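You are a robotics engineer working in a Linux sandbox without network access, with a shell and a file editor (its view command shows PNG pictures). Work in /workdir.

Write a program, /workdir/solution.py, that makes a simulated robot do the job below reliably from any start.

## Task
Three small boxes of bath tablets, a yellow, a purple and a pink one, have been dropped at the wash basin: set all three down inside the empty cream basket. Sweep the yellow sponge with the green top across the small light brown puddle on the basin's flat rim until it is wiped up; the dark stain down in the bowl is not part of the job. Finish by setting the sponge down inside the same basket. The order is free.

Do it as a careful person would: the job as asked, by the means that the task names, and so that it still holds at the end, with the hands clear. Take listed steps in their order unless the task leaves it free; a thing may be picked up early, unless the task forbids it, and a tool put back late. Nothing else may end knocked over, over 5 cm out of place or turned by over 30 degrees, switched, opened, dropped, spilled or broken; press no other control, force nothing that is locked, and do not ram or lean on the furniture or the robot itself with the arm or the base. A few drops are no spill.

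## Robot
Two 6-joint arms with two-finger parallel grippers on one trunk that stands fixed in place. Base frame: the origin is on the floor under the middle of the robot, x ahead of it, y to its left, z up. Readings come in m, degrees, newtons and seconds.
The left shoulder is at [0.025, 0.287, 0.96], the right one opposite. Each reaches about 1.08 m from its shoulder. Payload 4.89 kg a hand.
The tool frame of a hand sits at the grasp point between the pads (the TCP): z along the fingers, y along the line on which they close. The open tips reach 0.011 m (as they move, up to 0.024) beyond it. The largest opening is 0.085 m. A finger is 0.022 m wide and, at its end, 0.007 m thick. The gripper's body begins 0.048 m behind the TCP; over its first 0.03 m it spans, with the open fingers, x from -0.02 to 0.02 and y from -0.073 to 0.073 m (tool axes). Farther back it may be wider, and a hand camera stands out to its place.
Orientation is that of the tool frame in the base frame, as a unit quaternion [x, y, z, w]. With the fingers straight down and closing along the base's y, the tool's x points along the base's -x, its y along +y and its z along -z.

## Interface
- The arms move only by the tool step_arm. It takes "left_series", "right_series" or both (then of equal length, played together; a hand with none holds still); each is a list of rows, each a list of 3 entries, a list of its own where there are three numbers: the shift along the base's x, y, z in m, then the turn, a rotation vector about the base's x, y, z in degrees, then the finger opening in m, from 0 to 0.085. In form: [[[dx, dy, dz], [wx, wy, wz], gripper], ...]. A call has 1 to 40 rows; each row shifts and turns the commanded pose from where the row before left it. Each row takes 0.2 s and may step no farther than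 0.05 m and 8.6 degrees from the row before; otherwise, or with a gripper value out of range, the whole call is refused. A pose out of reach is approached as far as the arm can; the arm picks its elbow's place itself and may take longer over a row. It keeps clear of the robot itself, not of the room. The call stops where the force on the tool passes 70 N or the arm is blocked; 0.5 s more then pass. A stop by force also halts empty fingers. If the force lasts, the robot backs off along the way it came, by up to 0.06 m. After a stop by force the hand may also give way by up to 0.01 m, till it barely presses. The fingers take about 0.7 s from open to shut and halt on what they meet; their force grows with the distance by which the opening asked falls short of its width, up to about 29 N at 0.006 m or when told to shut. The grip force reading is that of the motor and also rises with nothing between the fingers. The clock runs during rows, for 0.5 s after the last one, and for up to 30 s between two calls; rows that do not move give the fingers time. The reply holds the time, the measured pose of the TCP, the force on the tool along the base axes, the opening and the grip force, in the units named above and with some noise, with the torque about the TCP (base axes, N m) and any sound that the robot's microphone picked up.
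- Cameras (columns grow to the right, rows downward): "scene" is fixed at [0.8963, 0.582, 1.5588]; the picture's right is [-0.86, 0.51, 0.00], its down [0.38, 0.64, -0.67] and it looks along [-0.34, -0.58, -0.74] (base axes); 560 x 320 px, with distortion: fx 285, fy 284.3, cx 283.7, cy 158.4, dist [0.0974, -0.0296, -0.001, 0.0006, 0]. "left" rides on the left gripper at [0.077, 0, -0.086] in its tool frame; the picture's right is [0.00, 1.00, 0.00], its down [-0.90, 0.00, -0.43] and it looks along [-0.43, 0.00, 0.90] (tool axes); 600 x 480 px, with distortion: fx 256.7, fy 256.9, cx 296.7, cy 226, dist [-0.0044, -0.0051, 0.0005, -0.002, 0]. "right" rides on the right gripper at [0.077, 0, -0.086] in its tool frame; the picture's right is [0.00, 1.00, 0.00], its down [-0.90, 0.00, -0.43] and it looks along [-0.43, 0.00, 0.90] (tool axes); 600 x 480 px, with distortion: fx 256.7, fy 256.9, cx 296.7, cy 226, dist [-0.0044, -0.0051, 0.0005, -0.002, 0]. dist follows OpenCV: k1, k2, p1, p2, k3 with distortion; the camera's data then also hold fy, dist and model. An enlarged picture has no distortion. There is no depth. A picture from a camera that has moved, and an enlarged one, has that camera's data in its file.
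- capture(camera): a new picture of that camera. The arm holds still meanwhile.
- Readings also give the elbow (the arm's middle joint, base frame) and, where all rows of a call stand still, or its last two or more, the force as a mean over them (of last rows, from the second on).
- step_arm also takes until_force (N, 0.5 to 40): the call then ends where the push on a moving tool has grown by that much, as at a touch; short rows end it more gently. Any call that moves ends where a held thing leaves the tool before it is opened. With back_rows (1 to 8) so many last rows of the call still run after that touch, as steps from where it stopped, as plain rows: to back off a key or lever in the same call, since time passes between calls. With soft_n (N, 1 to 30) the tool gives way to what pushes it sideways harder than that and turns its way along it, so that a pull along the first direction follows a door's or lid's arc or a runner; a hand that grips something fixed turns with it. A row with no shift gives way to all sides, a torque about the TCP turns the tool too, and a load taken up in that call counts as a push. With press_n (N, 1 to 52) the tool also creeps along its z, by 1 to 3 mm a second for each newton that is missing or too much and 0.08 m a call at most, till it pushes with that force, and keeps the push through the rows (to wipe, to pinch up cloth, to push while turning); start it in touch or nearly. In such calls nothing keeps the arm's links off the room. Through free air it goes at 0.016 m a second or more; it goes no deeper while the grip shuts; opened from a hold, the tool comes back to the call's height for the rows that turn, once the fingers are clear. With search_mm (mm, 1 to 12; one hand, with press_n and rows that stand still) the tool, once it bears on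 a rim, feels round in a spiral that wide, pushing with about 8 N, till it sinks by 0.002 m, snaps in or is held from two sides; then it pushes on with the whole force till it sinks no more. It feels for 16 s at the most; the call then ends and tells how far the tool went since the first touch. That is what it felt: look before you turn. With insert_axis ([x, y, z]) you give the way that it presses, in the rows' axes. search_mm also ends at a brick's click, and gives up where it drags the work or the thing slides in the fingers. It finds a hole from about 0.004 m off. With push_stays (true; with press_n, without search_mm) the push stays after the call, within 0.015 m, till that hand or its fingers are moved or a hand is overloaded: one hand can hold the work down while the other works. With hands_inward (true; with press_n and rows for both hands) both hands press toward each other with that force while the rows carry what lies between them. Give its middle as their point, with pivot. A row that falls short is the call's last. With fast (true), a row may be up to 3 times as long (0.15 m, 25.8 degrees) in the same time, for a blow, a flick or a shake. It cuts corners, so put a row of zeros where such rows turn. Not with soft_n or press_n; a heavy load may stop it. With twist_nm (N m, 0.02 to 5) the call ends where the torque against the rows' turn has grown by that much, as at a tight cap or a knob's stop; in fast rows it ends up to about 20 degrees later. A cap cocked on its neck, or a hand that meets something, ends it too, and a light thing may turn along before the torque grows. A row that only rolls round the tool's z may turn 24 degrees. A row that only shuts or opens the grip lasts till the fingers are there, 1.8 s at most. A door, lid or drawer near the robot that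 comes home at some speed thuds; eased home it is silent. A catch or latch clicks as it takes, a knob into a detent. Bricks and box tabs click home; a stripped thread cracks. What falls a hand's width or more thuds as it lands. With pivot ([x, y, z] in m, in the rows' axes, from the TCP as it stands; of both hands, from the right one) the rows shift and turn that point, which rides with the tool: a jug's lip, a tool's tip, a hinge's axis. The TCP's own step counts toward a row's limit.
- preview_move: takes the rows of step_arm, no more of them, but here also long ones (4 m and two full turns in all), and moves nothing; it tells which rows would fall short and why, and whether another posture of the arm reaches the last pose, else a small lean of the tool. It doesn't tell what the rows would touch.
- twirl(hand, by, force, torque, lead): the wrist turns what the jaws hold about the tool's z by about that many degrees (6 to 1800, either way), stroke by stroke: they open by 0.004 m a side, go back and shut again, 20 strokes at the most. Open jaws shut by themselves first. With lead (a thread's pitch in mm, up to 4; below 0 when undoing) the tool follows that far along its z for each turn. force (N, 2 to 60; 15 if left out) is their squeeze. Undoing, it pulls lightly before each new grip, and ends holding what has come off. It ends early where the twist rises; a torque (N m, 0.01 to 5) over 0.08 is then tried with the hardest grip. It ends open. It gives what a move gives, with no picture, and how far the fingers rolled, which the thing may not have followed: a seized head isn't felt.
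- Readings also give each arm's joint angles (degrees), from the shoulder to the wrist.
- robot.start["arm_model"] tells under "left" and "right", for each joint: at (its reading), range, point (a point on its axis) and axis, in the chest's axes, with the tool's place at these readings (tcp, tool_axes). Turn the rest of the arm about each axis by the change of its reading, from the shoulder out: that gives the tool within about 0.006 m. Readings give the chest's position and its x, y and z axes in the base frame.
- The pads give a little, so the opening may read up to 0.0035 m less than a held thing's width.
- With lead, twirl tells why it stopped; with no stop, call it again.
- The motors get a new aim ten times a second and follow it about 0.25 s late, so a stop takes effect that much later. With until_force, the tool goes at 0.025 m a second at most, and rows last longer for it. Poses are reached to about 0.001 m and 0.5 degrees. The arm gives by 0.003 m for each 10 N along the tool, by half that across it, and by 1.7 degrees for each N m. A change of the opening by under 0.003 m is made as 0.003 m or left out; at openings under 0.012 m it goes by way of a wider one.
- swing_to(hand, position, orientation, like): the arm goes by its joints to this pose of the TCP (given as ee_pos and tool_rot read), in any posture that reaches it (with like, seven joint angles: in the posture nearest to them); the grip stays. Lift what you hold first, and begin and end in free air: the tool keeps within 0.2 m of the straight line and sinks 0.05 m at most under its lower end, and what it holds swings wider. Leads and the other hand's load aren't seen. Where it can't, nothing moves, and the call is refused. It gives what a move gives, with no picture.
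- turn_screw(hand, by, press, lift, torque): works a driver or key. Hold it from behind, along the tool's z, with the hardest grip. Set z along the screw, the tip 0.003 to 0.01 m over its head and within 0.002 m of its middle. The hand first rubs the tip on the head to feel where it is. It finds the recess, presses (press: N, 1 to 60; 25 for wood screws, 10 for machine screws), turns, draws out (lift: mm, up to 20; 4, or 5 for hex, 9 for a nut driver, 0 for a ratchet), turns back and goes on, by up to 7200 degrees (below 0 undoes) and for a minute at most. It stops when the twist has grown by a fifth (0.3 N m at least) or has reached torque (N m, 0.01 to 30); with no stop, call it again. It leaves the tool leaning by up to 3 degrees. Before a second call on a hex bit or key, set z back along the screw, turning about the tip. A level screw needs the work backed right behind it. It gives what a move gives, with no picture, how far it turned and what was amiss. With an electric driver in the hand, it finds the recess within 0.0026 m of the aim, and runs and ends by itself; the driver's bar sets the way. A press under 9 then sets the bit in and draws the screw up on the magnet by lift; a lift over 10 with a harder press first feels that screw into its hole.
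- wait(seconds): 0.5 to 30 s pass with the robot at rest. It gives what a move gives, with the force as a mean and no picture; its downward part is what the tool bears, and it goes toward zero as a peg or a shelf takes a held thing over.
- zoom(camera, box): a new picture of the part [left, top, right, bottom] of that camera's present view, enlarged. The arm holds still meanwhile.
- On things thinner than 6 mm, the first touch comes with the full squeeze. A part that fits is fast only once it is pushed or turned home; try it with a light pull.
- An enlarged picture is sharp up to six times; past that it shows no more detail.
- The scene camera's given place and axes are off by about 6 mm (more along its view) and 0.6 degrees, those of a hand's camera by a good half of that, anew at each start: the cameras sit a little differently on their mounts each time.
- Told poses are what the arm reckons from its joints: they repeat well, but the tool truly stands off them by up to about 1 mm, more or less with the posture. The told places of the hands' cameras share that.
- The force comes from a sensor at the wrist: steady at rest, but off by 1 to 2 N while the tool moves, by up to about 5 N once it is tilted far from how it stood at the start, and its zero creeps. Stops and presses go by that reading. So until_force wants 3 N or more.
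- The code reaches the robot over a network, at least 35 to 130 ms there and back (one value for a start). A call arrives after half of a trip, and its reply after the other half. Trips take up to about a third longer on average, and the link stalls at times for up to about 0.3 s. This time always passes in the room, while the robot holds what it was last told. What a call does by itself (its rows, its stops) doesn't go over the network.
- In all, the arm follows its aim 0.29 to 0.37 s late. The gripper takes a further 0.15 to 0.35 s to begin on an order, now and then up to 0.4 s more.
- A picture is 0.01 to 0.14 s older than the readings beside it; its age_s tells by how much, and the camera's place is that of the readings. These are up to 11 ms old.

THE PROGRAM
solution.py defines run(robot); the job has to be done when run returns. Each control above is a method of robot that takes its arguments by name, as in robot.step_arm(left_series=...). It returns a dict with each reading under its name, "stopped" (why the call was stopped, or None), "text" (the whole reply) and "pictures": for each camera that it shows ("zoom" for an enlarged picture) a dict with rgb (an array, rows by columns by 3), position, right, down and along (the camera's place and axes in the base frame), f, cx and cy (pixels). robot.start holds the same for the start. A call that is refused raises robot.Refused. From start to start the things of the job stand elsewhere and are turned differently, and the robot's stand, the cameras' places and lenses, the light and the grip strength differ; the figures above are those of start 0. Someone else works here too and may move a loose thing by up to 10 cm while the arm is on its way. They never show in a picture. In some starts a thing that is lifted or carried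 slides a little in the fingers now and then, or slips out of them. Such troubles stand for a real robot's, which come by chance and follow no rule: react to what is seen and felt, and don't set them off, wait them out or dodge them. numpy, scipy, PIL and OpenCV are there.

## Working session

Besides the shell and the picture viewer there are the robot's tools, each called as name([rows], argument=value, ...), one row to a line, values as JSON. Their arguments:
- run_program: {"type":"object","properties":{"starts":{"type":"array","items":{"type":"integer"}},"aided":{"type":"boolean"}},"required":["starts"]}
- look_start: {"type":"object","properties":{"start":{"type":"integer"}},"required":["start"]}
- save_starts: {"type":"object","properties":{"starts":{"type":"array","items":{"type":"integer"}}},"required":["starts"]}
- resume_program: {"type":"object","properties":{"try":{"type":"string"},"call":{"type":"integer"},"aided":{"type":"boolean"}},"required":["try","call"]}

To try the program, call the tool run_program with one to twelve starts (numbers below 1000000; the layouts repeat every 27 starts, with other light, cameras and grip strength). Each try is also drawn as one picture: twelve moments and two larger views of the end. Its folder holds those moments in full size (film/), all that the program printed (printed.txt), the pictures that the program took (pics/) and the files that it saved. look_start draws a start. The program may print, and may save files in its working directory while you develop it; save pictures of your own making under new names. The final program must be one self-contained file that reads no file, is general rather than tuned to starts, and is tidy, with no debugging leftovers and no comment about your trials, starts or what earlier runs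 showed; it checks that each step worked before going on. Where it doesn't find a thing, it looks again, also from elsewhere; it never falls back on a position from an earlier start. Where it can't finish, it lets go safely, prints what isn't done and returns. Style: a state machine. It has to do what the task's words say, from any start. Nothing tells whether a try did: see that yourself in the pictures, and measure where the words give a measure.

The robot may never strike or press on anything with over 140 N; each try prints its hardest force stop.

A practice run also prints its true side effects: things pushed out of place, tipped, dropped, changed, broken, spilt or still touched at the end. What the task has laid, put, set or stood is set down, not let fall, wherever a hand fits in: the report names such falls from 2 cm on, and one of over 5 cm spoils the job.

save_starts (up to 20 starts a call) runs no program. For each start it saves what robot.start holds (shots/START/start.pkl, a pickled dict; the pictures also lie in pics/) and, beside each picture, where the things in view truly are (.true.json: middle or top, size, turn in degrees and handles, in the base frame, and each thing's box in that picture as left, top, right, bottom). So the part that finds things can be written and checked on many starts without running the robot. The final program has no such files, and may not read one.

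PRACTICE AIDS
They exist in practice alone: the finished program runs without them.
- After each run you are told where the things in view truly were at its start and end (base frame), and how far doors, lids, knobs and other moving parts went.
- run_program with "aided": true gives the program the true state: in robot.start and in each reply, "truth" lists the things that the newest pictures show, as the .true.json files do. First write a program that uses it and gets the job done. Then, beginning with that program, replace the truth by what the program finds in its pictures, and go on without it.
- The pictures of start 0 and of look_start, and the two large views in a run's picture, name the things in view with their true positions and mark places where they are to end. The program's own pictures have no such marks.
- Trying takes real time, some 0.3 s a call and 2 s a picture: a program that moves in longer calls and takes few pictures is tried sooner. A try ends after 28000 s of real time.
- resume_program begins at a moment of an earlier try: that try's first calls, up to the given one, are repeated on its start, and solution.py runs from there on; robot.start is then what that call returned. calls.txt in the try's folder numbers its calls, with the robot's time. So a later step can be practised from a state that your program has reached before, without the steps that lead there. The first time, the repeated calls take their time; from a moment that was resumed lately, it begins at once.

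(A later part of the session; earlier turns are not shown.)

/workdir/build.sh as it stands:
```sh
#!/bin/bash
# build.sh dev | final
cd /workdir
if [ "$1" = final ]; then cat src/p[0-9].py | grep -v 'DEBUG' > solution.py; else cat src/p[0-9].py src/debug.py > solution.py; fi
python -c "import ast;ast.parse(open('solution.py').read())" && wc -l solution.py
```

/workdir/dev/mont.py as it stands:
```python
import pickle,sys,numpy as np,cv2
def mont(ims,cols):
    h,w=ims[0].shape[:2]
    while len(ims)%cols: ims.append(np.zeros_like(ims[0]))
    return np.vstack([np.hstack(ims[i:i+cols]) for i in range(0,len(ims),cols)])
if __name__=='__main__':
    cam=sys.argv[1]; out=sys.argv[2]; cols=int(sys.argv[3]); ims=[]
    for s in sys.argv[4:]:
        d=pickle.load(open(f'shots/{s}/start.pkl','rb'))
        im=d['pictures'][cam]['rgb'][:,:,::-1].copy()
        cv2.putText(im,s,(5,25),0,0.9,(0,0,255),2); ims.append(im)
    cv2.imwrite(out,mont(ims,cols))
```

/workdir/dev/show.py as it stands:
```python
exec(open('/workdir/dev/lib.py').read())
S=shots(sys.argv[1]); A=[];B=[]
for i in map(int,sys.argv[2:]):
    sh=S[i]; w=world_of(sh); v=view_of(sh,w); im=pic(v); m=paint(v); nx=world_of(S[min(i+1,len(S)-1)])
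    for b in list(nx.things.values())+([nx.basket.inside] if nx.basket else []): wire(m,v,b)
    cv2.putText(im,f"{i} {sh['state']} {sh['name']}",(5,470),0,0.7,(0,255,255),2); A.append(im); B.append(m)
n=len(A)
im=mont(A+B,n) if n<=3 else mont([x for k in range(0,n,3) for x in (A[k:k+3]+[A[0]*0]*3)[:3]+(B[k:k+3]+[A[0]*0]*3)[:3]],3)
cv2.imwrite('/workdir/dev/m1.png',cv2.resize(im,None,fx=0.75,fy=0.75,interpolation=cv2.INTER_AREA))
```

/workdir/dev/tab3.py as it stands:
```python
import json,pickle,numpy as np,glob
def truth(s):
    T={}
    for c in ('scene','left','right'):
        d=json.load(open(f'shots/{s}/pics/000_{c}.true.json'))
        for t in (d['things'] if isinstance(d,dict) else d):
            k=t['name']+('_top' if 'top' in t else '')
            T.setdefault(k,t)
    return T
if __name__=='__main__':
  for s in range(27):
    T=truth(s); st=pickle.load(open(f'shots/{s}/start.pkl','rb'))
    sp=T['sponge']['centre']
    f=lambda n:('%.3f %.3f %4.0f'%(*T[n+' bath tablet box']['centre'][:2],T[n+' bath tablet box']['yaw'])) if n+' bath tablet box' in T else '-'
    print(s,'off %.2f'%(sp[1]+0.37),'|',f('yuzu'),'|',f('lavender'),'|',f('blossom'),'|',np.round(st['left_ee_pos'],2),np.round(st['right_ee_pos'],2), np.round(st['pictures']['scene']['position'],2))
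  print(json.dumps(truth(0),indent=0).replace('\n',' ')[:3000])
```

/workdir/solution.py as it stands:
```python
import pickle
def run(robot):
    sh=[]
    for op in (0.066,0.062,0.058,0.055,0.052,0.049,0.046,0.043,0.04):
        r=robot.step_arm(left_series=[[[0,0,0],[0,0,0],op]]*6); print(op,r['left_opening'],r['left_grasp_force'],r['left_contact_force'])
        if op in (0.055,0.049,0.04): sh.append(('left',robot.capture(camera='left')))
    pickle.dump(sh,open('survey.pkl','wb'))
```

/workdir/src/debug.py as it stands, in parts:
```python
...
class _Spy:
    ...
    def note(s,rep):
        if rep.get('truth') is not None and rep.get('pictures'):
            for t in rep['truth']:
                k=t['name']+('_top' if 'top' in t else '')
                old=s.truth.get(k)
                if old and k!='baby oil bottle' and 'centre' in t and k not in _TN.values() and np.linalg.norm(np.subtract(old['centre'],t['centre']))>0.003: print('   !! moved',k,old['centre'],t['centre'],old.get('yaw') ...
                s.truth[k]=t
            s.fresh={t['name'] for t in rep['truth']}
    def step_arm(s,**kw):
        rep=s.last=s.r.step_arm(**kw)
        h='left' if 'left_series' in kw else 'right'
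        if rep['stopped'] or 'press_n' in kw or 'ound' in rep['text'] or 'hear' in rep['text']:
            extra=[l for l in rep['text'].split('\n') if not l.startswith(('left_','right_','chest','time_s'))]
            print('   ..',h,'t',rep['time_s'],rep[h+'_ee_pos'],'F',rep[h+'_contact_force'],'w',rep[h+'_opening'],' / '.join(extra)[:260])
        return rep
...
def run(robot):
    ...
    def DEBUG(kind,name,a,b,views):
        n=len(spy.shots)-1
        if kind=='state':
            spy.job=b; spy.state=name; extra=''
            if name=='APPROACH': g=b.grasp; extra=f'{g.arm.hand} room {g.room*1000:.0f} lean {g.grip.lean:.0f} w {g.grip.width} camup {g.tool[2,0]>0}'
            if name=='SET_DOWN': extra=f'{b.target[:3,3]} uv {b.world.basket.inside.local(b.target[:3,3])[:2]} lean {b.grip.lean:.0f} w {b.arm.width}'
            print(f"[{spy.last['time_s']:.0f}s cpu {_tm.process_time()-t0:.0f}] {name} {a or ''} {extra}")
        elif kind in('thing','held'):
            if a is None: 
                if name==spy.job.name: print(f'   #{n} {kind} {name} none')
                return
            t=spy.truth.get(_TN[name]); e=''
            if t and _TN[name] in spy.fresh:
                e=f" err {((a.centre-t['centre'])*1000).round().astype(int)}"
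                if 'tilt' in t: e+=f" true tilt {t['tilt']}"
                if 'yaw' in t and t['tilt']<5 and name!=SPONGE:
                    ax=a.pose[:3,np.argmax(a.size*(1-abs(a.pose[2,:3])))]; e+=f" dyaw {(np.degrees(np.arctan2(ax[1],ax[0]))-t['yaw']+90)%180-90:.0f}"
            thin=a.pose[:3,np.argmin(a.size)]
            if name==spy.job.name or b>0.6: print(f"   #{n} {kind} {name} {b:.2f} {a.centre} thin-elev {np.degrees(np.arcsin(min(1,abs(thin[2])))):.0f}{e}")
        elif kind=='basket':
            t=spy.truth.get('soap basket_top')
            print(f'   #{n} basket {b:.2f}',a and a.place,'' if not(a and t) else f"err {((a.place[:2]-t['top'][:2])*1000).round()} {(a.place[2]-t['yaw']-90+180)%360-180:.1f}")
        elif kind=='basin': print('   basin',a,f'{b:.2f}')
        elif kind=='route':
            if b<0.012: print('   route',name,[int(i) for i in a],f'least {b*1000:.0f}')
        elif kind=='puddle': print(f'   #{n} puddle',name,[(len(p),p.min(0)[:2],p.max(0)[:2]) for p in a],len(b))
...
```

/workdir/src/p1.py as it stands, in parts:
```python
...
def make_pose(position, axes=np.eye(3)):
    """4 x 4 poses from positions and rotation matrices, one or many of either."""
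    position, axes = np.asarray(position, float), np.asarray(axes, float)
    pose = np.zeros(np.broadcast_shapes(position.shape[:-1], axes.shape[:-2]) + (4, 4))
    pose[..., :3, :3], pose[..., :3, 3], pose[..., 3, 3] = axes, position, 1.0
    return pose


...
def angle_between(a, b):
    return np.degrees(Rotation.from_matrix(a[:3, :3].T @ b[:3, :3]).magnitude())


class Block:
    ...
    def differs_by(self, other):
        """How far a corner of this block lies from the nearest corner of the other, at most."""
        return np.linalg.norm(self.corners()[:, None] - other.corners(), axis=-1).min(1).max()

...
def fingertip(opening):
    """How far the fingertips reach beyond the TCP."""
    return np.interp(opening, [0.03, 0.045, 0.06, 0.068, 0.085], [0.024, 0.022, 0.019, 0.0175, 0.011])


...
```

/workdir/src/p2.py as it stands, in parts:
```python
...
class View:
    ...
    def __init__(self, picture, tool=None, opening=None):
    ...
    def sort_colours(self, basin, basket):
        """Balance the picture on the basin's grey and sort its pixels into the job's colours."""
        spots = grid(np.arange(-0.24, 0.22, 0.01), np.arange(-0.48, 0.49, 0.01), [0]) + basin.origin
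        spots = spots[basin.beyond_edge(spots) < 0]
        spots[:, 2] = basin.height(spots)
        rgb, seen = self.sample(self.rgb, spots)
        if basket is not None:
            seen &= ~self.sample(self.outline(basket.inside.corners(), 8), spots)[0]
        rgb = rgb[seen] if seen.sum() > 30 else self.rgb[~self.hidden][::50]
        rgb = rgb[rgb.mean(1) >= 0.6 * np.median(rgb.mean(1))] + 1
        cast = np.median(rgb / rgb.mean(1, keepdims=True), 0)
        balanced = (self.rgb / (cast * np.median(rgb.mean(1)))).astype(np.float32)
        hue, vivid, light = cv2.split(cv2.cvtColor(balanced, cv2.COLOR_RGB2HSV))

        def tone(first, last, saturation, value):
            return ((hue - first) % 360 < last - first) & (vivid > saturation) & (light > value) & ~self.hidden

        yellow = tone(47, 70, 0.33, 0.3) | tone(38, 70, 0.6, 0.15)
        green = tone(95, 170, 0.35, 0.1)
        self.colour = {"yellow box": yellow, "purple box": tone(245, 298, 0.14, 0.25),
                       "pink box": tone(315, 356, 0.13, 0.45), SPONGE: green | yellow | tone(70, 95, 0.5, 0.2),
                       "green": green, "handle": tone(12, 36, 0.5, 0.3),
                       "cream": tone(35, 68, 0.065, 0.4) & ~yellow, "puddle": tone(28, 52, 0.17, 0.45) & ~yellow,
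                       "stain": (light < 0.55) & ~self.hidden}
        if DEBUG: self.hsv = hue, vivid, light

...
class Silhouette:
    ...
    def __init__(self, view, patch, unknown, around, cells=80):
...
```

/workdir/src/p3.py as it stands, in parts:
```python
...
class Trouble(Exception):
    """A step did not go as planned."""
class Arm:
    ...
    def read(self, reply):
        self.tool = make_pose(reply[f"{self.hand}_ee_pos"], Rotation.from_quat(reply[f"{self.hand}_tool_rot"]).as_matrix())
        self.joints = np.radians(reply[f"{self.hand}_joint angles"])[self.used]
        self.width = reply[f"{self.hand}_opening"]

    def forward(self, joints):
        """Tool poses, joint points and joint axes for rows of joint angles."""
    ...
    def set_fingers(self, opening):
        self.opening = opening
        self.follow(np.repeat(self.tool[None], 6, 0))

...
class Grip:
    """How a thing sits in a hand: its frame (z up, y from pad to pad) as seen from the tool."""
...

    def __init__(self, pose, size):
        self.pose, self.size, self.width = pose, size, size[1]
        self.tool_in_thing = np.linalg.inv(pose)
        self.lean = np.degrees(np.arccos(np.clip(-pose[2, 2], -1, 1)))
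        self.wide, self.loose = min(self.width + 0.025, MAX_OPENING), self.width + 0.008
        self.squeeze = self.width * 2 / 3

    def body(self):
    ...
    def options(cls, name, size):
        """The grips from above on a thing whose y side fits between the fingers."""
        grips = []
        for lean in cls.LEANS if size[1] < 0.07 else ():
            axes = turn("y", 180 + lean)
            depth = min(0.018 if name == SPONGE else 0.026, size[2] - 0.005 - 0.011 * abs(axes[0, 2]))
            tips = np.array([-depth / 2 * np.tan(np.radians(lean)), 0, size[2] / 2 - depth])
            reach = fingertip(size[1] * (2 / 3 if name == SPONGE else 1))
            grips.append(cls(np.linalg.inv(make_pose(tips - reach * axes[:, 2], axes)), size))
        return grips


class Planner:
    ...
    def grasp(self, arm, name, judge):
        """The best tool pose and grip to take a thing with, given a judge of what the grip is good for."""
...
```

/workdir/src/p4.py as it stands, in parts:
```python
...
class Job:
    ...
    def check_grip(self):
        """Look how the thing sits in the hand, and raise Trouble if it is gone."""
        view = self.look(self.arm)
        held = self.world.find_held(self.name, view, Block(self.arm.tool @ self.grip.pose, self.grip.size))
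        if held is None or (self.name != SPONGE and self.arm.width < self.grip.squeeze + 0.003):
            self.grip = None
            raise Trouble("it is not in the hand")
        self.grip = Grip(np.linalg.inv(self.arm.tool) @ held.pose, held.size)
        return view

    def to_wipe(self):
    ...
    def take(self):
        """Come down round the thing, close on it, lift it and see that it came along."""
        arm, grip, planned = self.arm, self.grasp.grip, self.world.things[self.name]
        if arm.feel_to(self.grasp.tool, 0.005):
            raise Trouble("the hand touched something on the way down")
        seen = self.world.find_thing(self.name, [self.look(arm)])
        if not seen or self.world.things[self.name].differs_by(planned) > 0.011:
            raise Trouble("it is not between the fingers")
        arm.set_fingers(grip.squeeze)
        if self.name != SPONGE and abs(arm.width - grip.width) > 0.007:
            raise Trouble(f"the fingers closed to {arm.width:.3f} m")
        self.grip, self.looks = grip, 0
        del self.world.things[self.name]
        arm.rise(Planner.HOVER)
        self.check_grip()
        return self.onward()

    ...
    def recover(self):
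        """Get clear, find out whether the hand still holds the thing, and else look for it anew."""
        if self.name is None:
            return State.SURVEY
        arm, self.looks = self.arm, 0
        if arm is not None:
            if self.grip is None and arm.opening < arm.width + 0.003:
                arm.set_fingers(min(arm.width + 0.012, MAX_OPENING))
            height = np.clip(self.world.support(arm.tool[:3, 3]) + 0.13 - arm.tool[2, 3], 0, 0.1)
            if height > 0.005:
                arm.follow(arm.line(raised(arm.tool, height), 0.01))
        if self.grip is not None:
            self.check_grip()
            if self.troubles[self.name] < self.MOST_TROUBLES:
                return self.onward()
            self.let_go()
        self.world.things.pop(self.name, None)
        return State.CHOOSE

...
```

View /workdir/dev/m1.png

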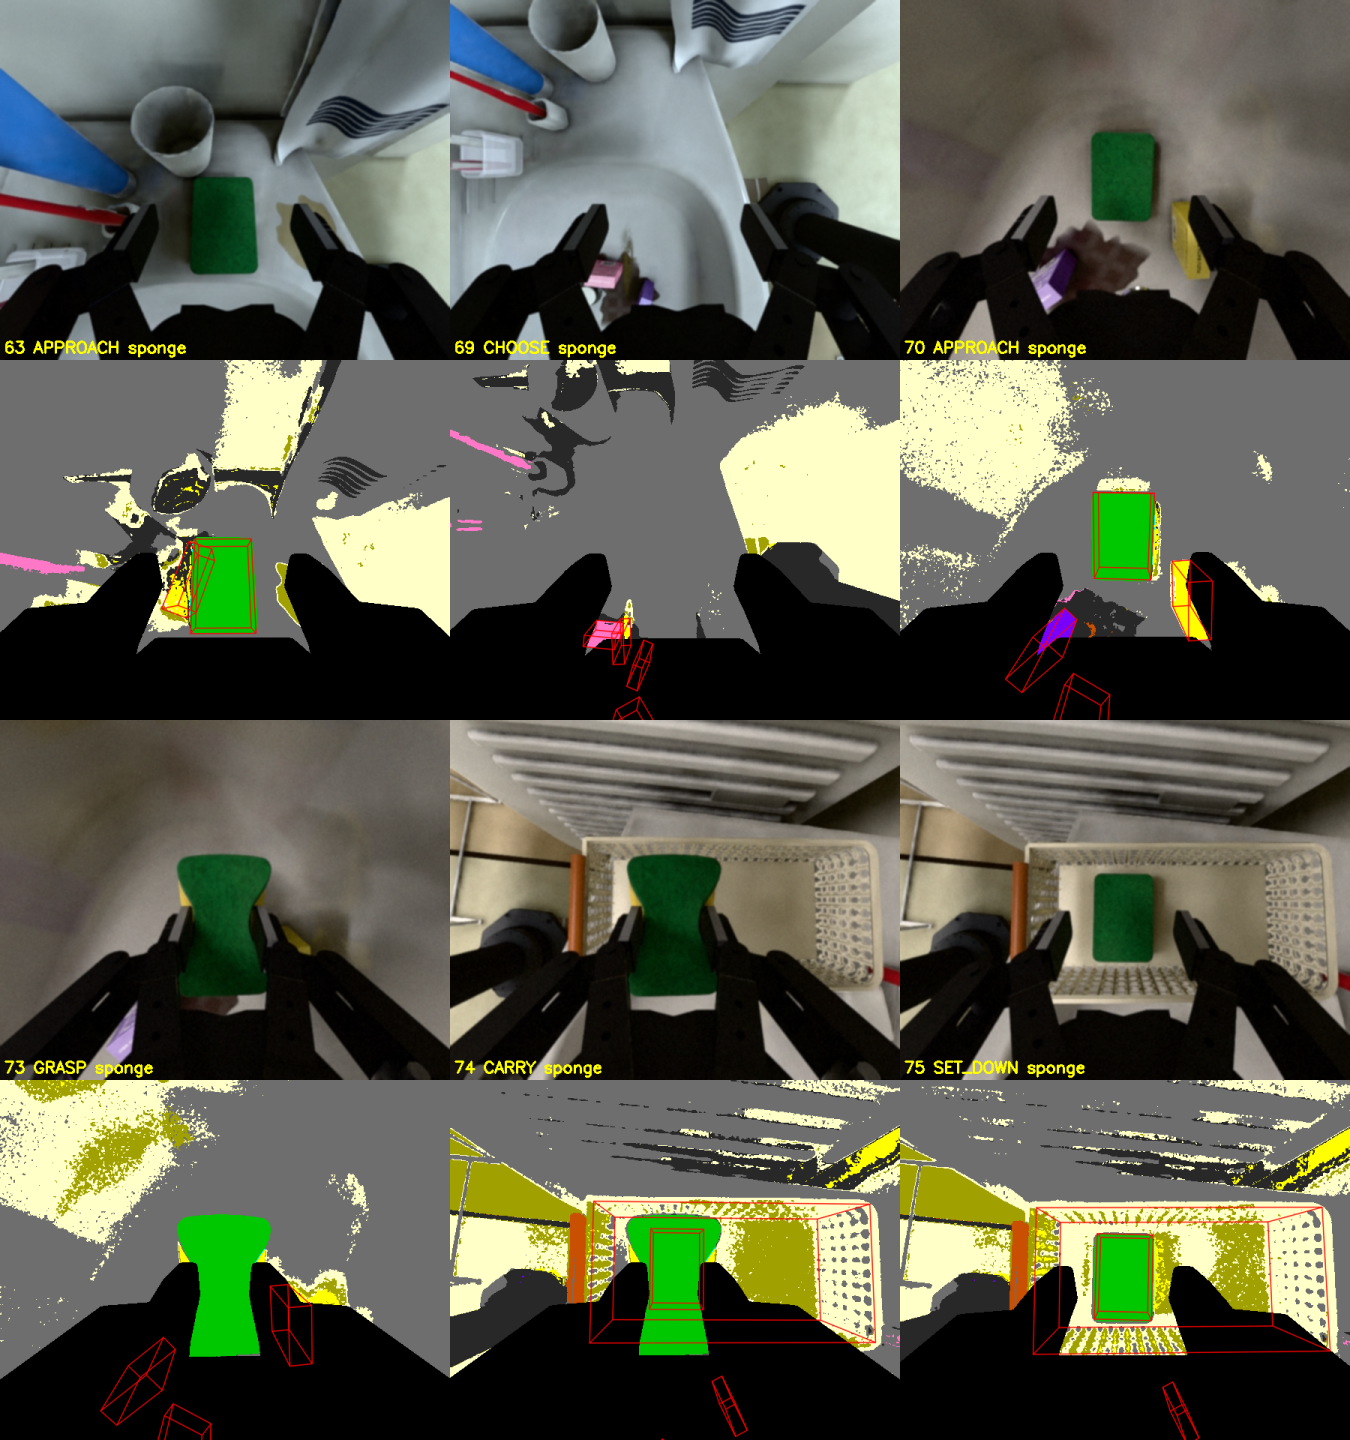

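```bash
cd /workdir; python - <<'E'
s=open('src/p2.py').read()
s=s.replace("yellow = tone(47, 70, 0.33, 0.3) | tone(38, 70, 0.6, 0.15)",
 "yellow = tone(44, 68, np.interp(light, [0.2, 0.5, 0.8, 1.1], [0.75, 0.58, 0.45, 0.34]), 0.15)")
s=s.replace('"pink box": tone(315, 356, 0.13, 0.45),','"pink box": tone(315, 356, 0.13, 0.45) & (vivid < 0.7),')
open('src/p2.py','w').write(s)
s=open('src/p3.py').read()
s=s.replace('''        self.width = reply[f"{self.hand}_opening"]
''','''        self.width = reply[f"{self.hand}_opening"]
        self.squeezing = reply[f"{self.hand}_grasp_force"] > 2.0
''')
s=s.replace('''    def __init__(self, pose, size):
        self.pose, self.size, self.width = pose, size, size[1]
''','''    def __init__(self, name, pose, size):
        self.pose, self.size, self.width = pose, size, size[1]
''')
s=s.replace('''        self.squeeze = self.width * 2 / 3
''','''        self.squeeze = self.closed(name, self.width)

    @staticmethod
    def closed(name, width):
        """The opening that holds a thing; sponge and boxes give, so this sets the force."""
        return width * 0.7 if name == SPONGE else width - 0.008
''')
s=s.replace('''            reach = fingertip(size[1] * (2 / 3 if name == SPONGE else 1))
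            grips.append(cls(np.linalg.inv(make_pose(tips - reach * axes[:, 2], axes)), size))
''','''            tool = make_pose(tips - fingertip(cls.closed(name, size[1])) * axes[:, 2], axes)
            grips.append(cls(name, np.linalg.inv(tool), size))
''')
open('src/p3.py','w').write(s)
s=open('src/p4.py').read()
s=s.replace('''        if held is None or (self.name != SPONGE and self.arm.width < self.grip.squeeze + 0.003):
            self.grip = None
            raise Trouble("it is not in the hand")
        self.grip = Grip(np.linalg.inv(self.arm.tool) @ held.pose, held.size)
        return view
''','''        if held is not None:
            self.grip = Grip(self.name, np.linalg.inv(self.arm.tool) @ held.pose, held.size)
        elif not self.arm.squeezing:
            self.grip = None
            raise Trouble("it is not in the hand")
        return view
''')
s=s.replace('''        if self.name != SPONGE and abs(arm.width - grip.width) > 0.007:
            raise Trouble(f"the fingers closed to {arm.width:.3f} m")
''','''        if not arm.squeezing:
            raise Trouble("the fingers closed on nothing")
''')
s=s.replace('''            if self.grip is None and arm.opening < arm.width + 0.003:
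                arm.set_fingers(min(arm.width + 0.012, MAX_OPENING))
''','''            if self.grip is None and arm.opening < self.grasp.grip.loose:
                arm.set_fingers(self.grasp.grip.loose)
''')
s=s.replace("        if not seen or self.world.things[self.name].differs_by(planned) > 0.011:","        if not seen or np.linalg.norm((self.world.things[self.name].centre - planned.centre)[:2]) > 0.011:")
open('src/p4.py','w').write(s)
s=open('src/debug.py').read()
s=s.replace("k!='baby oil bottle'","k not in('baby oil bottle','toothbrush')")
s=s.replace("if not l.startswith(('left_','right_','chest','time_s'))]","if not l.startswith(('left','right','chest','time_s'))]")
s=s.replace("' / '.join(extra)[:260])","'g',rep[h+'_grasp_force'],' / '.join(extra).replace('the force on the tool changed by as much as was asked; the commanded pose now lies on','TOUCH')[:200])")
s=s.replace("""            thin=a.pose""","""            if kind=='held':
                g=np.linalg.inv(spy.job.arm.tool); e+=f" g {spy.last[spy.job.arm.hand+'_grasp_force']} w {spy.job.arm.width} adj {((g@a.pose-spy.job.grip.pose)[:3,3]*1000).round()} {angle_between(g@a.pose,spy.job.grip.pose):.0f}"
            thin=a.pose""")
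s=s.replace("if 'yaw' in t and t['tilt']<5","if 'yaw' in t and t.get('tilt',9)<5")
s=s.replace("if name==spy.job.name or b>0.6: print","if name==spy.job.name or (b>0.6 and not(t and np.linalg.norm(a.centre-t['centre'])<0.01)): print")
open('src/debug.py','w').write(s)
E
./build.sh dev
```

```text
1368 solution.py
```

run_program(starts=[1,4,6,9], aided=true)

```text
start 1: the program ran to its end; ended at 325 s after 143 calls; force stops 0; side effects: none; picture: runs/012_start1/film.png
truly, at the start (base frame, m): yuzu bath tablet box middle [0.815, -0.014, 0.673], turned -125.0 degrees; soap basket top [0.775, 0.305, 0.793], turned -84.0 degrees; lavender bath tablet box middle [0.692, -0.091, 0.673], turned -132.0 degrees; blossom bath tablet box middle [0.796, -0.113, 0.673], turned -114.0 degrees; sponge middle [0.75, -0.42, 0.806]; hand towel middle [0.623, -0.521, 1.028], its own corners [[0.677, -0.491, 0.791], [0.555, -0.516, 0.771], [0.555, -0.525, 0.836], [0.686, -0.533, 0.842]], 5% lying open; toothbrush middle [0.851, -0.426, 0.885], turned 10.0 degrees; rinsing cup middle [0.795, -0.505, 0.833], turned -90.0 degrees; soap basket middle [0.771, 0.304, 0.833], turned -84.0 degrees; toothpaste tube middle [0.875, -0.468, 0.867], turned -100.0 degrees; white toothbrush stand middle [0.85, -0.422, 0.812], turned -80.0 degrees; toothbrush middle [0.913, -0.385, 0.875], turned -30.0 degrees; toothbrush middle [0.911, -0.355, 0.875], turned -90.0 degrees; toothbrush middle [0.942, -0.497, 0.885], turned -50.0 degrees; clear toothbrush stand middle [0.915, -0.368, 0.82], turned -90.0 degrees
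truly, at the end (base frame, m): yuzu bath tablet box middle [0.822, 0.355, 0.824]; soap basket top [0.775, 0.305, 0.793], turned -84.0 degrees; lavender bath tablet box middle [0.831, 0.329, 0.824]; blossom bath tablet box middle [0.834, 0.28, 0.824]; sponge middle [0.726, 0.3, 0.81], turned 99.0 degrees; hand towel middle [0.623, -0.521, 1.028], its own corners [[0.677, -0.491, 0.791], [0.555, -0.516, 0.771], [0.555, -0.525, 0.836], [0.686, -0.533, 0.842]], 5% lying open; soap basket middle [0.771, 0.304, 0.833], turned -84.0 degrees; toothbrush middle [0.851, -0.426, 0.885], turned 10.0 degrees; rinsing cup middle [0.795, -0.505, 0.833], turned -90.0 degrees; tissue box middle [0.601, 0.632, 1.038], turned -76.0 degrees; mirror heater switch middle [1.003, 0.178, 1.179], turned to -10.0 degrees (shut -10.0, open 10.0); flat tray middle [0.602, 0.637, 1.043], turned -76.0 degrees; mirror light switch middle [1.003, 0.178, 1.214], turned to -10.0 degrees (shut -10.0, open 10.0); white toothbrush stand middle [0.85, -0.422, 0.812], turned -80.0 degrees
truly, parts that move: mirror heater switch turns from -10 (shut) to 10 (open) degrees: -10 at the start, -10 to -10 on the way, -10 at the end; mirror light switch turns from -10 (shut) to 10 (open) degrees: -10 at the start, -10 to -10 on the way, -10 at the end; drain knob slides from 0 (shut) to 24 (open) mm: -0 at the start, -0 to -0 on the way, -0 at the end; pop-up plug slides from 0 (shut) to 12 (open) mm: 12 at the start, 12 to 12 on the way, 12 at the end; basin tap turns from 0 (shut) to 28 (open) degrees: -0 at the start, -0 to -0 on the way, -0 at the end; right vanity door turns from 0 (shut) to 86 (open) degrees: 0 at the start, 0 to 0 on the way, 0 at the end
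Done: the rim is dry and all lies in the basket.

start 4: the program ran to its end; ended at 749 s after 286 calls; force stops 0; side effects: none; picture: runs/012_start4/film.png
truly, at the start (base frame, m): yuzu bath tablet box middle [0.832, -0.095, 0.673], turned -123.0 degrees; soap basket top [0.775, 0.255, 0.793], turned -84.0 degrees; lavender bath tablet box middle [0.729, -0.112, 0.673], turned 153.0 degrees; blossom bath tablet box middle [0.796, -0.238, 0.673], turned -28.0 degrees; sponge middle [0.75, -0.47, 0.806]; hand towel middle [0.623, -0.571, 1.028], its own corners [[0.677, -0.541, 0.791], [0.555, -0.566, 0.771], [0.555, -0.575, 0.836], [0.686, -0.583, 0.842]], 5% lying open; soap basket middle [0.771, 0.254, 0.833], turned -84.0 degrees; toothbrush middle [0.851, -0.476, 0.885], turned 10.0 degrees; rinsing cup middle [0.795, -0.555, 0.833], turned -90.0 degrees; white toothbrush stand middle [0.85, -0.472, 0.812], turned -80.0 degrees; toothpaste tube middle [0.875, -0.518, 0.867], turned -100.0 degrees
truly, at the end (base frame, m): yuzu bath tablet box middle [0.781, -0.059, 0.654]; soap basket top [0.775, 0.255, 0.793], turned -84.0 degrees; lavender bath tablet box middle [0.817, 0.307, 0.824]; blossom bath tablet box middle [0.825, 0.272, 0.824]; sponge middle [0.716, -0.221, 0.659], turned 179.0 degrees; hand towel middle [0.623, -0.571, 1.028], its own corners [[0.677, -0.541, 0.791], [0.555, -0.566, 0.771], [0.555, -0.575, 0.836], [0.686, -0.583, 0.842]], 5% lying open; soap basket middle [0.771, 0.254, 0.833], turned -84.0 degrees; toothbrush middle [0.851, -0.476, 0.885], turned 10.0 degrees; rinsing cup middle [0.795, -0.555, 0.833], turned -90.0 degrees; mirror heater switch middle [1.003, 0.128, 1.179], turned to -10.0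 degrees (shut -10.0, open 10.0); tissue box middle [0.601, 0.582, 1.038], turned -76.0 degrees; mirror light switch middle [1.003, 0.128, 1.214], turned to -10.0 degrees (shut -10.0, open 10.0); white toothbrush stand middle [0.85, -0.472, 0.812], turned -80.0 degrees; toothbrush middle [0.911, -0.405, 0.875], turned -90.0 degrees; toothbrush middle [0.913, -0.435, 0.875], turned -30.0 degrees
truly, parts that move: mirror heater switch turns from -10 (shut) to 10 (open) degrees: -10 at the start, -10 to -10 on the way, -10 at the end; mirror light switch turns from -10 (shut) to 10 (open) degrees: -10 at the start, -10 to -10 on the way, -10 at the end; drain knob slides from 0 (shut) to 24 (open) mm: -0 at the start, -0 to -0 on the way, -0 at the end; pop-up plug slides from 0 (shut) to 12 (open) mm: 12 at the start, 12 to 12 on the way, 12 at the end; basin tap turns from 0 (shut) to 28 (open) degrees: -0 at the start, -0 to -0 on the way, -0 at the end; right vanity door turns from 0 (shut) to 86 (open) degrees: 0 at the start, 0 to 0 on the way, 0 at the end
Not done: the yellow box is not set down in the basket; the sponge is not set down in the basket.

start 6: the program ran to its end; ended at 319 s after 150 calls; force stops 0; side effects: none; picture: runs/012_start6/film.png
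truly, at the start (base frame, m): yuzu bath tablet box middle [0.833, 0.063, 0.673], turned -138.0 degrees; soap basket top [0.775, 0.305, 0.793], turned -84.0 degrees; lavender bath tablet box middle [0.706, -0.062, 0.673], turned -2.0 degrees; blossom bath tablet box middle [0.778, -0.178, 0.673], turned 128.0 degrees; sponge middle [0.75, -0.42, 0.806]; hand towel middle [0.623, -0.52, 1.028], its own corners [[0.677, -0.491, 0.791], [0.555, -0.516, 0.771], [0.555, -0.525, 0.836], [0.686, -0.533, 0.842]], 5% lying open; soap basket middle [0.771, 0.305, 0.833], turned -84.0 degrees; toothbrush middle [0.851, -0.425, 0.885], turned 10.0 degrees
truly, at the end (base frame, m): yuzu bath tablet box middle [0.826, 0.357, 0.824]; soap basket top [0.775, 0.305, 0.793], turned -84.0 degrees; lavender bath tablet box middle [0.745, 0.315, 0.824]; blossom bath tablet box middle [0.831, 0.316, 0.824]; sponge middle [0.783, -0.124, 0.659], turned -180.0 degrees; hand towel middle [0.623, -0.52, 1.028], its own corners [[0.677, -0.491, 0.791], [0.555, -0.516, 0.771], [0.555, -0.525, 0.836], [0.686, -0.533, 0.842]], 5% lying open; soap basket middle [0.771, 0.305, 0.833], turned -84.0 degrees; washer power button middle [0.424, 0.542, 0.98], slid to -0.0 (shut 0.0, open 0.003); toothbrush middle [0.851, -0.425, 0.885], turned 10.0 degrees; rinsing cup middle [0.795, -0.505, 0.833], turned -90.0 degrees; tissue box middle [0.601, 0.632, 1.038], turned -76.0 degrees; mirror heater switch middle [1.003, 0.178, 1.179], turned to -10.0 degrees (shut -10.0, open 10.0); washer start button middle [0.424, 0.602, 0.98], slid to -0.0 (shut 0.0, open 0.003); mirror light switch middle [1.003, 0.178, 1.214], turned to -10.0 degrees (shut -10.0, open 10.0); flat tray middle [0.601, 0.637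, 1.043], turned -76.0 degrees; white toothbrush stand middle [0.85, -0.422, 0.812], turned -80.0 degrees
truly, parts that move: mirror heater switch turns from -10 (shut) to 10 (open) degrees: -10 at the start, -10 to -10 on the way, -10 at the end; mirror light switch turns from -10 (shut) to 10 (open) degrees: -10 at the start, -10 to -10 on the way, -10 at the end; washer power button slides from 0 (shut) to 3 (open) mm: -0 at the start, -0 to -0 on the way, -0 at the end; drain knob slides from 0 (shut) to 24 (open) mm: -0 at the start, -0 to -0 on the way, -0 at the end; pop-up plug slides from 0 (shut) to 12 (open) mm: 12 at the start, 12 to 12 on the way, 12 at the end; left vanity door turns from 0 (shut) to 100 (open) degrees: 0 at the start, 0 to 0 on the way, 0 at the end; right vanity door turns from 0 (shut) to 86 (open) degrees: 0 at the start, 0 to 0 on the way, 0 at the end; basin tap turns from 0 (shut) to 28 (open) degrees: -0 at the start, -0 to -0 on the way, -0 at the end
Not done: the sponge is not set down in the basket; the puddle is not wiped up.

start 9: the program ran to its end; ended at 513 s after 224 calls; force stops 0; side effects: none; picture: runs/012_start9/film.png
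truly, at the start (base frame, m): yuzu bath tablet box middle [0.796, 0.008, 0.673], turned -97.0 degrees; soap basket top [0.775, 0.255, 0.793], turned -84.0 degrees; lavender bath tablet box middle [0.689, -0.13, 0.673], turned 170.0 degrees; blossom bath tablet box middle [0.789, -0.173, 0.673], turned -40.0 degrees; sponge middle [0.75, -0.47, 0.806]; hand towel middle [0.623, -0.571, 1.028], its own corners [[0.677, -0.541, 0.791], [0.555, -0.566, 0.771], [0.555, -0.575, 0.836], [0.686, -0.583, 0.842]], 5% lying open; toothbrush middle [0.851, -0.476, 0.885], turned 10.0 degrees; soap basket middle [0.771, 0.254, 0.833], turned -84.0 degrees; rinsing cup middle [0.795, -0.555, 0.833], turned -90.0 degrees; white toothbrush stand middle [0.85, -0.472, 0.812], turned -80.0 degrees; toothbrush middle [0.911, -0.405, 0.875], turned -90.0 degrees; toothpaste tube middle [0.875, -0.518, 0.867], turned -100.0 degrees; toothbrush middle [0.913, -0.435, 0.875], turned -30.0 degrees
truly, at the end (base frame, m): yuzu bath tablet box middle [0.824, 0.303, 0.824]; soap basket top [0.775, 0.255, 0.793], turned -84.0 degrees; lavender bath tablet box middle [0.778, -0.058, 0.654]; blossom bath tablet box middle [0.828, 0.262, 0.824]; sponge middle [0.724, 0.252, 0.81]; hand towel middle [0.623, -0.571, 1.028], its own corners [[0.677, -0.541, 0.791], [0.555, -0.566, 0.771], [0.555, -0.575, 0.836], [0.686, -0.583, 0.842]], 5% lying open; soap basket middle [0.771, 0.254, 0.833], turned -84.0 degrees; toothbrush middle [0.851, -0.476, 0.885], turned 10.0 degrees; rinsing cup middle [0.795, -0.555, 0.833], turned -90.0 degrees; mirror heater switch middle [1.003, 0.128, 1.179], turned to -10.0 degrees (shut -10.0, open 10.0); mirror light switch middle [1.003, 0.128, 1.214],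 turned to -10.0 degrees (shut -10.0, open 10.0); flat tray middle [0.602, 0.587, 1.043], turned -76.0 degrees; white toothbrush stand middle [0.85, -0.472, 0.812], turned -80.0 degrees; toothbrush middle [0.911, -0.405, 0.875], turned -90.0 degrees
truly, parts that move: mirror heater switch turns from -10 (shut) to 10 (open) degrees: -10 at the start, -10 to -10 on the way, -10 at the end; mirror light switch turns from -10 (shut) to 10 (open) degrees: -10 at the start, -10 to -10 on the way, -10 at the end; drain knob slides from 0 (shut) to 24 (open) mm: -0 at the start, -0 to -0 on the way, -0 at the end; pop-up plug slides from 0 (shut) to 12 (open) mm: 12 at the start, 12 to 12 on the way, 12 at the end; right vanity door turns from 0 (shut) to 86 (open) degrees: 0 at the start, 0 to 0 on the way, 0 at the end; basin tap turns from 0 (shut) to 28 (open) degrees: -0 at the start, -0 to -0 on the way, -0 at the end; left mirror door turns from 0 (shut) to 100 (open) degrees: 12.6 at the start, 12.6 to 12.6 on the way, 12.6 at the end
Not done: the purple box is not set down in the basket.
```

```bash
cd /workdir; grep -v "PLAN\|CHOOSE" runs/012_start4/log.txt | cut -c1-190 | sed -n 1,95p
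```

```text
[0s cpu 0] SURVEY  
   basin [ 0.773 -0.125] 1.61
   #0 basket 0.92 [0.778 0.253 5.475] err [ 3. -2.] -0.5
   basin [ 0.777 -0.121] 1.63
[10s cpu 1] APPROACH yellow box left room 9 lean 22 w 0.06 camup False
   #2 thing yellow box 0.95 [ 0.833 -0.096  0.673] thin-elev 0 err [ 1 -1  0] true tilt 0 dyaw -0
[14s cpu 3] APPROACH yellow box left room 10 lean 16 w 0.06 camup False
   #3 thing yellow box 0.96 [ 0.833 -0.096  0.673] thin-elev 0 err [ 1 -1  0] true tilt 0 dyaw -0
[17s cpu 3] GRASP yellow box 
   #4 thing yellow box 0.94 [ 0.834 -0.096  0.673] thin-elev 0 err [ 2 -1  0] true tilt 0 dyaw -0
   #5 held yellow box 0.96 [ 0.833 -0.097  0.757] thin-elev 0 err [ 1 -1  2] g 6.5 w 0.0544 adj [-0. -0.  0.] 0
[27s cpu 3] CARRY yellow box 
   #6 held yellow box 0.95 [0.713 0.028 0.757] thin-elev 1 err [2 0 0] g 6.5 w 0.0544 adj [ 1. -1.  1.] 1
[38s cpu 5] SET_DOWN yellow box [0.712 0.029 0.673] uv [-0.087 -0.216] lean 15 w 0.0544
   .. left t 44.6 [0.7101, 0.0274, 0.6973] F [-0.1, -1.3, 2.2] w 0.0544 g 6.9 stopped in row 10 (left hand): TOUCH the row's line, as far along as the tool got
   #7 thing yellow box 0.96 [0.712 0.029 0.672] thin-elev 0 err [ 3  1 -1]
[50s cpu 6] APPROACH yellow box left room 10 lean 30 w 0.06 camup False
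   #8 thing yellow box 0.95 [0.712 0.029 0.672] thin-elev 0 err [ 3  1 -1]
[52s cpu 6] GRASP yellow box 
   #9 thing yellow box 0.93 [0.712 0.029 0.672] thin-elev 0 err [ 3  1 -1]
   #10 held yellow box 0.93 [0.713 0.029 0.754] thin-elev 1 err [ 2  1 -2] g 6.2 w 0.0544 adj [-0. -1.  1.] 1
[62s cpu 6] CARRY yellow box 
   #11 held yellow box 0.82 [0.828 0.297 0.907] thin-elev 1 err [ 2  1 -2] g 6.0 w 0.0544 adj [ 1. -0.  0.] 0
   #11 basket 0.60 None 
   #12 basket 0.92 [0.777 0.255 6.138] err [2. 0.] 0.1
carry, yellow box: the basket is not where it was
[78s cpu 7] RECOVER yellow box 
   #13 held yellow box 0.91 [0.755 0.228 0.998] thin-elev 29 err [ 3 -1 -2] g 5.9 w 0.054 adj [-2.  0. -1.] 1
[78s cpu 7] CARRY yellow box 
   #14 held yellow box 0.82 [0.827 0.299 0.908] thin-elev 1 err [1 0 0] g 5.8 w 0.054 adj [ 2. -0. -1.] 1
   #14 basket 0.60 None 
   #15 basket 0.93 [0.777 0.255 6.283] err [2. 0.] 0.3
carry, yellow box: the basket is not where it was
[93s cpu 8] RECOVER yellow box 
   #16 held yellow box 0.93 [0.754 0.228 0.999] thin-elev 29 err [ 2 -1 -1] g 5.5 w 0.054 adj [-2.  0.  2.] 2
[93s cpu 8] CARRY yellow box 
   #17 held yellow box 0.82 [0.826 0.3   0.907] thin-elev 1 err [ 1  1 -1] g 5.9 w 0.054 adj [ 1. -0. -0.] 1
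   #17 basket 0.60 None 
   #18 basket 0.92 [0.777 0.255 6.174] err [2. 0.] 0.2
carry, yellow box: the basket is not where it was
[107s cpu 10] RECOVER yellow box 
   #19 held yellow box 0.90 [0.756 0.228 0.997] thin-elev 27 err [ 3 -1 -2] g 5.5 w 0.054 adj [-3.  0.  2.] 3
[107s cpu 10] CARRY yellow box 
   #20 held yellow box 0.79 [0.826 0.298 0.909] thin-elev 2 err [2 1 0] g 5.3 w 0.054 adj [ 2. -0. -2.] 1
   #20 basket 0.60 None 
   #21 basket 0.93 [0.777 0.255 6.381] err [2. 0.] 0.4
carry, yellow box: the basket is not where it was
[122s cpu 10] RECOVER yellow box 
   #22 held yellow box 0.92 [0.755 0.228 0.998] thin-elev 25 err [ 2 -1 -1] g 5.4 w 0.054 adj [-1.  0.  2.] 3
[122s cpu 11] CARRY yellow box 
   #23 held yellow box 0.78 [0.827 0.297 0.909] thin-elev 0 err [ 2 -1  1] g 5.1 w 0.054 adj [ 3.  0. -2.] 0
   #23 basket 0.60 None 
   #24 basket 0.93 [0.777 0.255 6.432] err [2. 0.] 0.4
carry, yellow box: the basket is not where it was
[137s cpu 12] RECOVER yellow box 
   #25 held yellow box 0.92 [0.753 0.229 0.999] thin-elev 25 err [ 1 -1  0] g 5.4 w 0.054 adj [-2.  1.  1.] 1
[137s cpu 12] CARRY yellow box 
   #26 held yellow box 0.79 [0.827 0.297 0.908] thin-elev 1 err [ 1 -1  1] g 5.2 w 0.054 adj [ 2. -1. -1.] 1
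   #26 basket 0.60 None 
   #27 basket 0.93 [0.777 0.255 6.244] err [ 2. -0.] 0.2
carry, yellow box: the basket is not where it was
[152s cpu 13] RECOVER yellow box 
   #28 held yellow box 0.92 [0.754 0.229 0.998] thin-elev 25 err [ 0 -1  0] g 5.6 w 0.054 adj [-1.  0.  1.] 1
[152s cpu 13] CARRY yellow box 
   #29 held yellow box 0.78 [0.827 0.296 0.909] thin-elev 0 err [2 0 0] g 4.9 w 0.054 adj [ 0. -1. -1.] 1
   #29 basket 0.60 None 
   #30 basket 0.93 [0.777 0.255 6.313] err [ 2. -0.] 0.3
carry, yellow box: the basket is not where it was
[167s cpu 15] RECOVER yellow box 
   #31 held yellow box 0.91 [0.753 0.23  0.998] thin-elev 25 err [ 0  0 -1] g 5.3 w 0.054 adj [-1.  1.  1.] 0
   .. left t 183.5 [0.7686, -0.0609, 0.6886] F [1.4, 0.5, 2.2] w 0.0544 g 5.9 stopped in row 4 (left hand): TOUCH the row's line, as far along as the tool got
[190s cpu 15] APPROACH purple box left room 10 lean 22 w 0.06 camup False
   #32 thing pink box 0.67 [ 0.786 -0.247  0.648] thin-elev 47 err [-10  -9 -25] true tilt 0 dyaw -77
   #32 thing purple box 0.96 [ 0.731 -0.114  0.673] thin-elev 0 err [ 2 -2  0]
[194s cpu 16] APPROACH purple box left room 10 lean 22 w 0.06 camup False
   #33 thing pink box 0.78 [ 0.786 -0.247  0.648] thin-elev 47 err [-10  -9 -25] true tilt 0 dyaw -77
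   #33 thing purple box 0.96 [ 0.731 -0.114  0.673] thin-elev 0 err [ 2 -2  0]
[196s cpu 16] GRASP purple box 
   #34 thing purple box 0.91 [ 0.732 -0.112  0.673] thin-elev 0 err [3 0 0]
   #35 held purple box 0.91 [ 0.733 -0.113  0.758] thin-elev 0 err [ 1 -1  1] g 6.8 w 0.0544 adj [-1. -2. -1.] 0
[206s cpu 17] CARRY purple box 
   #36 held purple box 0.91 [0.826 0.298 0.907] thin-elev 0 err [2 0 1] g 7.1 w 0.0544 adj [-0. -0. -0.] 0
   #36 basket 0.60 None 
   #37 basket 0.90 [0.777 0.255 6.426] err [2. 0.] 0.4
carry, purple box: the basket is not where it was
[223s cpu 18] RECOVER purple box 
   #38 held purple box 0.91 [0.758 0.227 0.999] thin-elev 22 err [ 1 -2  2] g 6.4 w 0.0544 adj [-1.  0. -0.] 1
[223s cpu 18] CARRY purple box 
   #39 held purple box 0.91 [0.827 0.298 0.907] thin-elev 1 err [2 0 2] g 6.9 w 0.0544 adj [ 1. -0.  0.] 0
   #39 basket 0.60 None 
   #40 basket 0.90 [0.777 0.255 6.338] err [2. 0.] 0.3
carry, purple box: the basket is not where it was
[238s cpu 19] RECOVER purple box 
   #41 held purple box 0.91 [0.759 0.227 0.999] thin-elev 21 err [ 2 -2  2] g 6.9 w 0.0544 adj [-1. -0.  0.] 0
[238s cpu 19] CARRY purple box 
```

```bash
cd /workdir; python dev/show.py 12 0 >/dev/null 2>&1; sed -i 's|def shots(run): .*|def shots(run): return pickle.load(open(glob.glob("/workdir/runs/%03d_start%s/shots.pkl"%(int(str(run).split(":")[0]),(str(run).split(":")+["*"])[1]))[0],"rb"))|' dev/lib.py; python dev/show.py 12:4 11 36 32; for s in 1 4 6 9; do echo == $s; grep -E "^[a-z_]+, " runs/012_start$s/log.txt | sort | uniq -c; done
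```

```text
== 1
      1 carry, purple box: the place for it doesn't become clear
== 4
      1 approach, pink box: it is not where it was
      5 carry, purple box: the basket is not where it was
      7 carry, yellow box: the basket is not where it was
      7 grasp, sponge: it is not between the fingers
      1 set_down, pink box: it is not where it was set down
== 6
      1 approach, pink box: it is not where it was
      1 carry, purple box: the place for it doesn't become clear
      7 carry, sponge: no free place to set it down
== 9
      7 carry, purple box: the basket is not where it was
      1 grasp, yellow box: the fingers closed on nothing
      5 set_down, sponge: something is in its way
```

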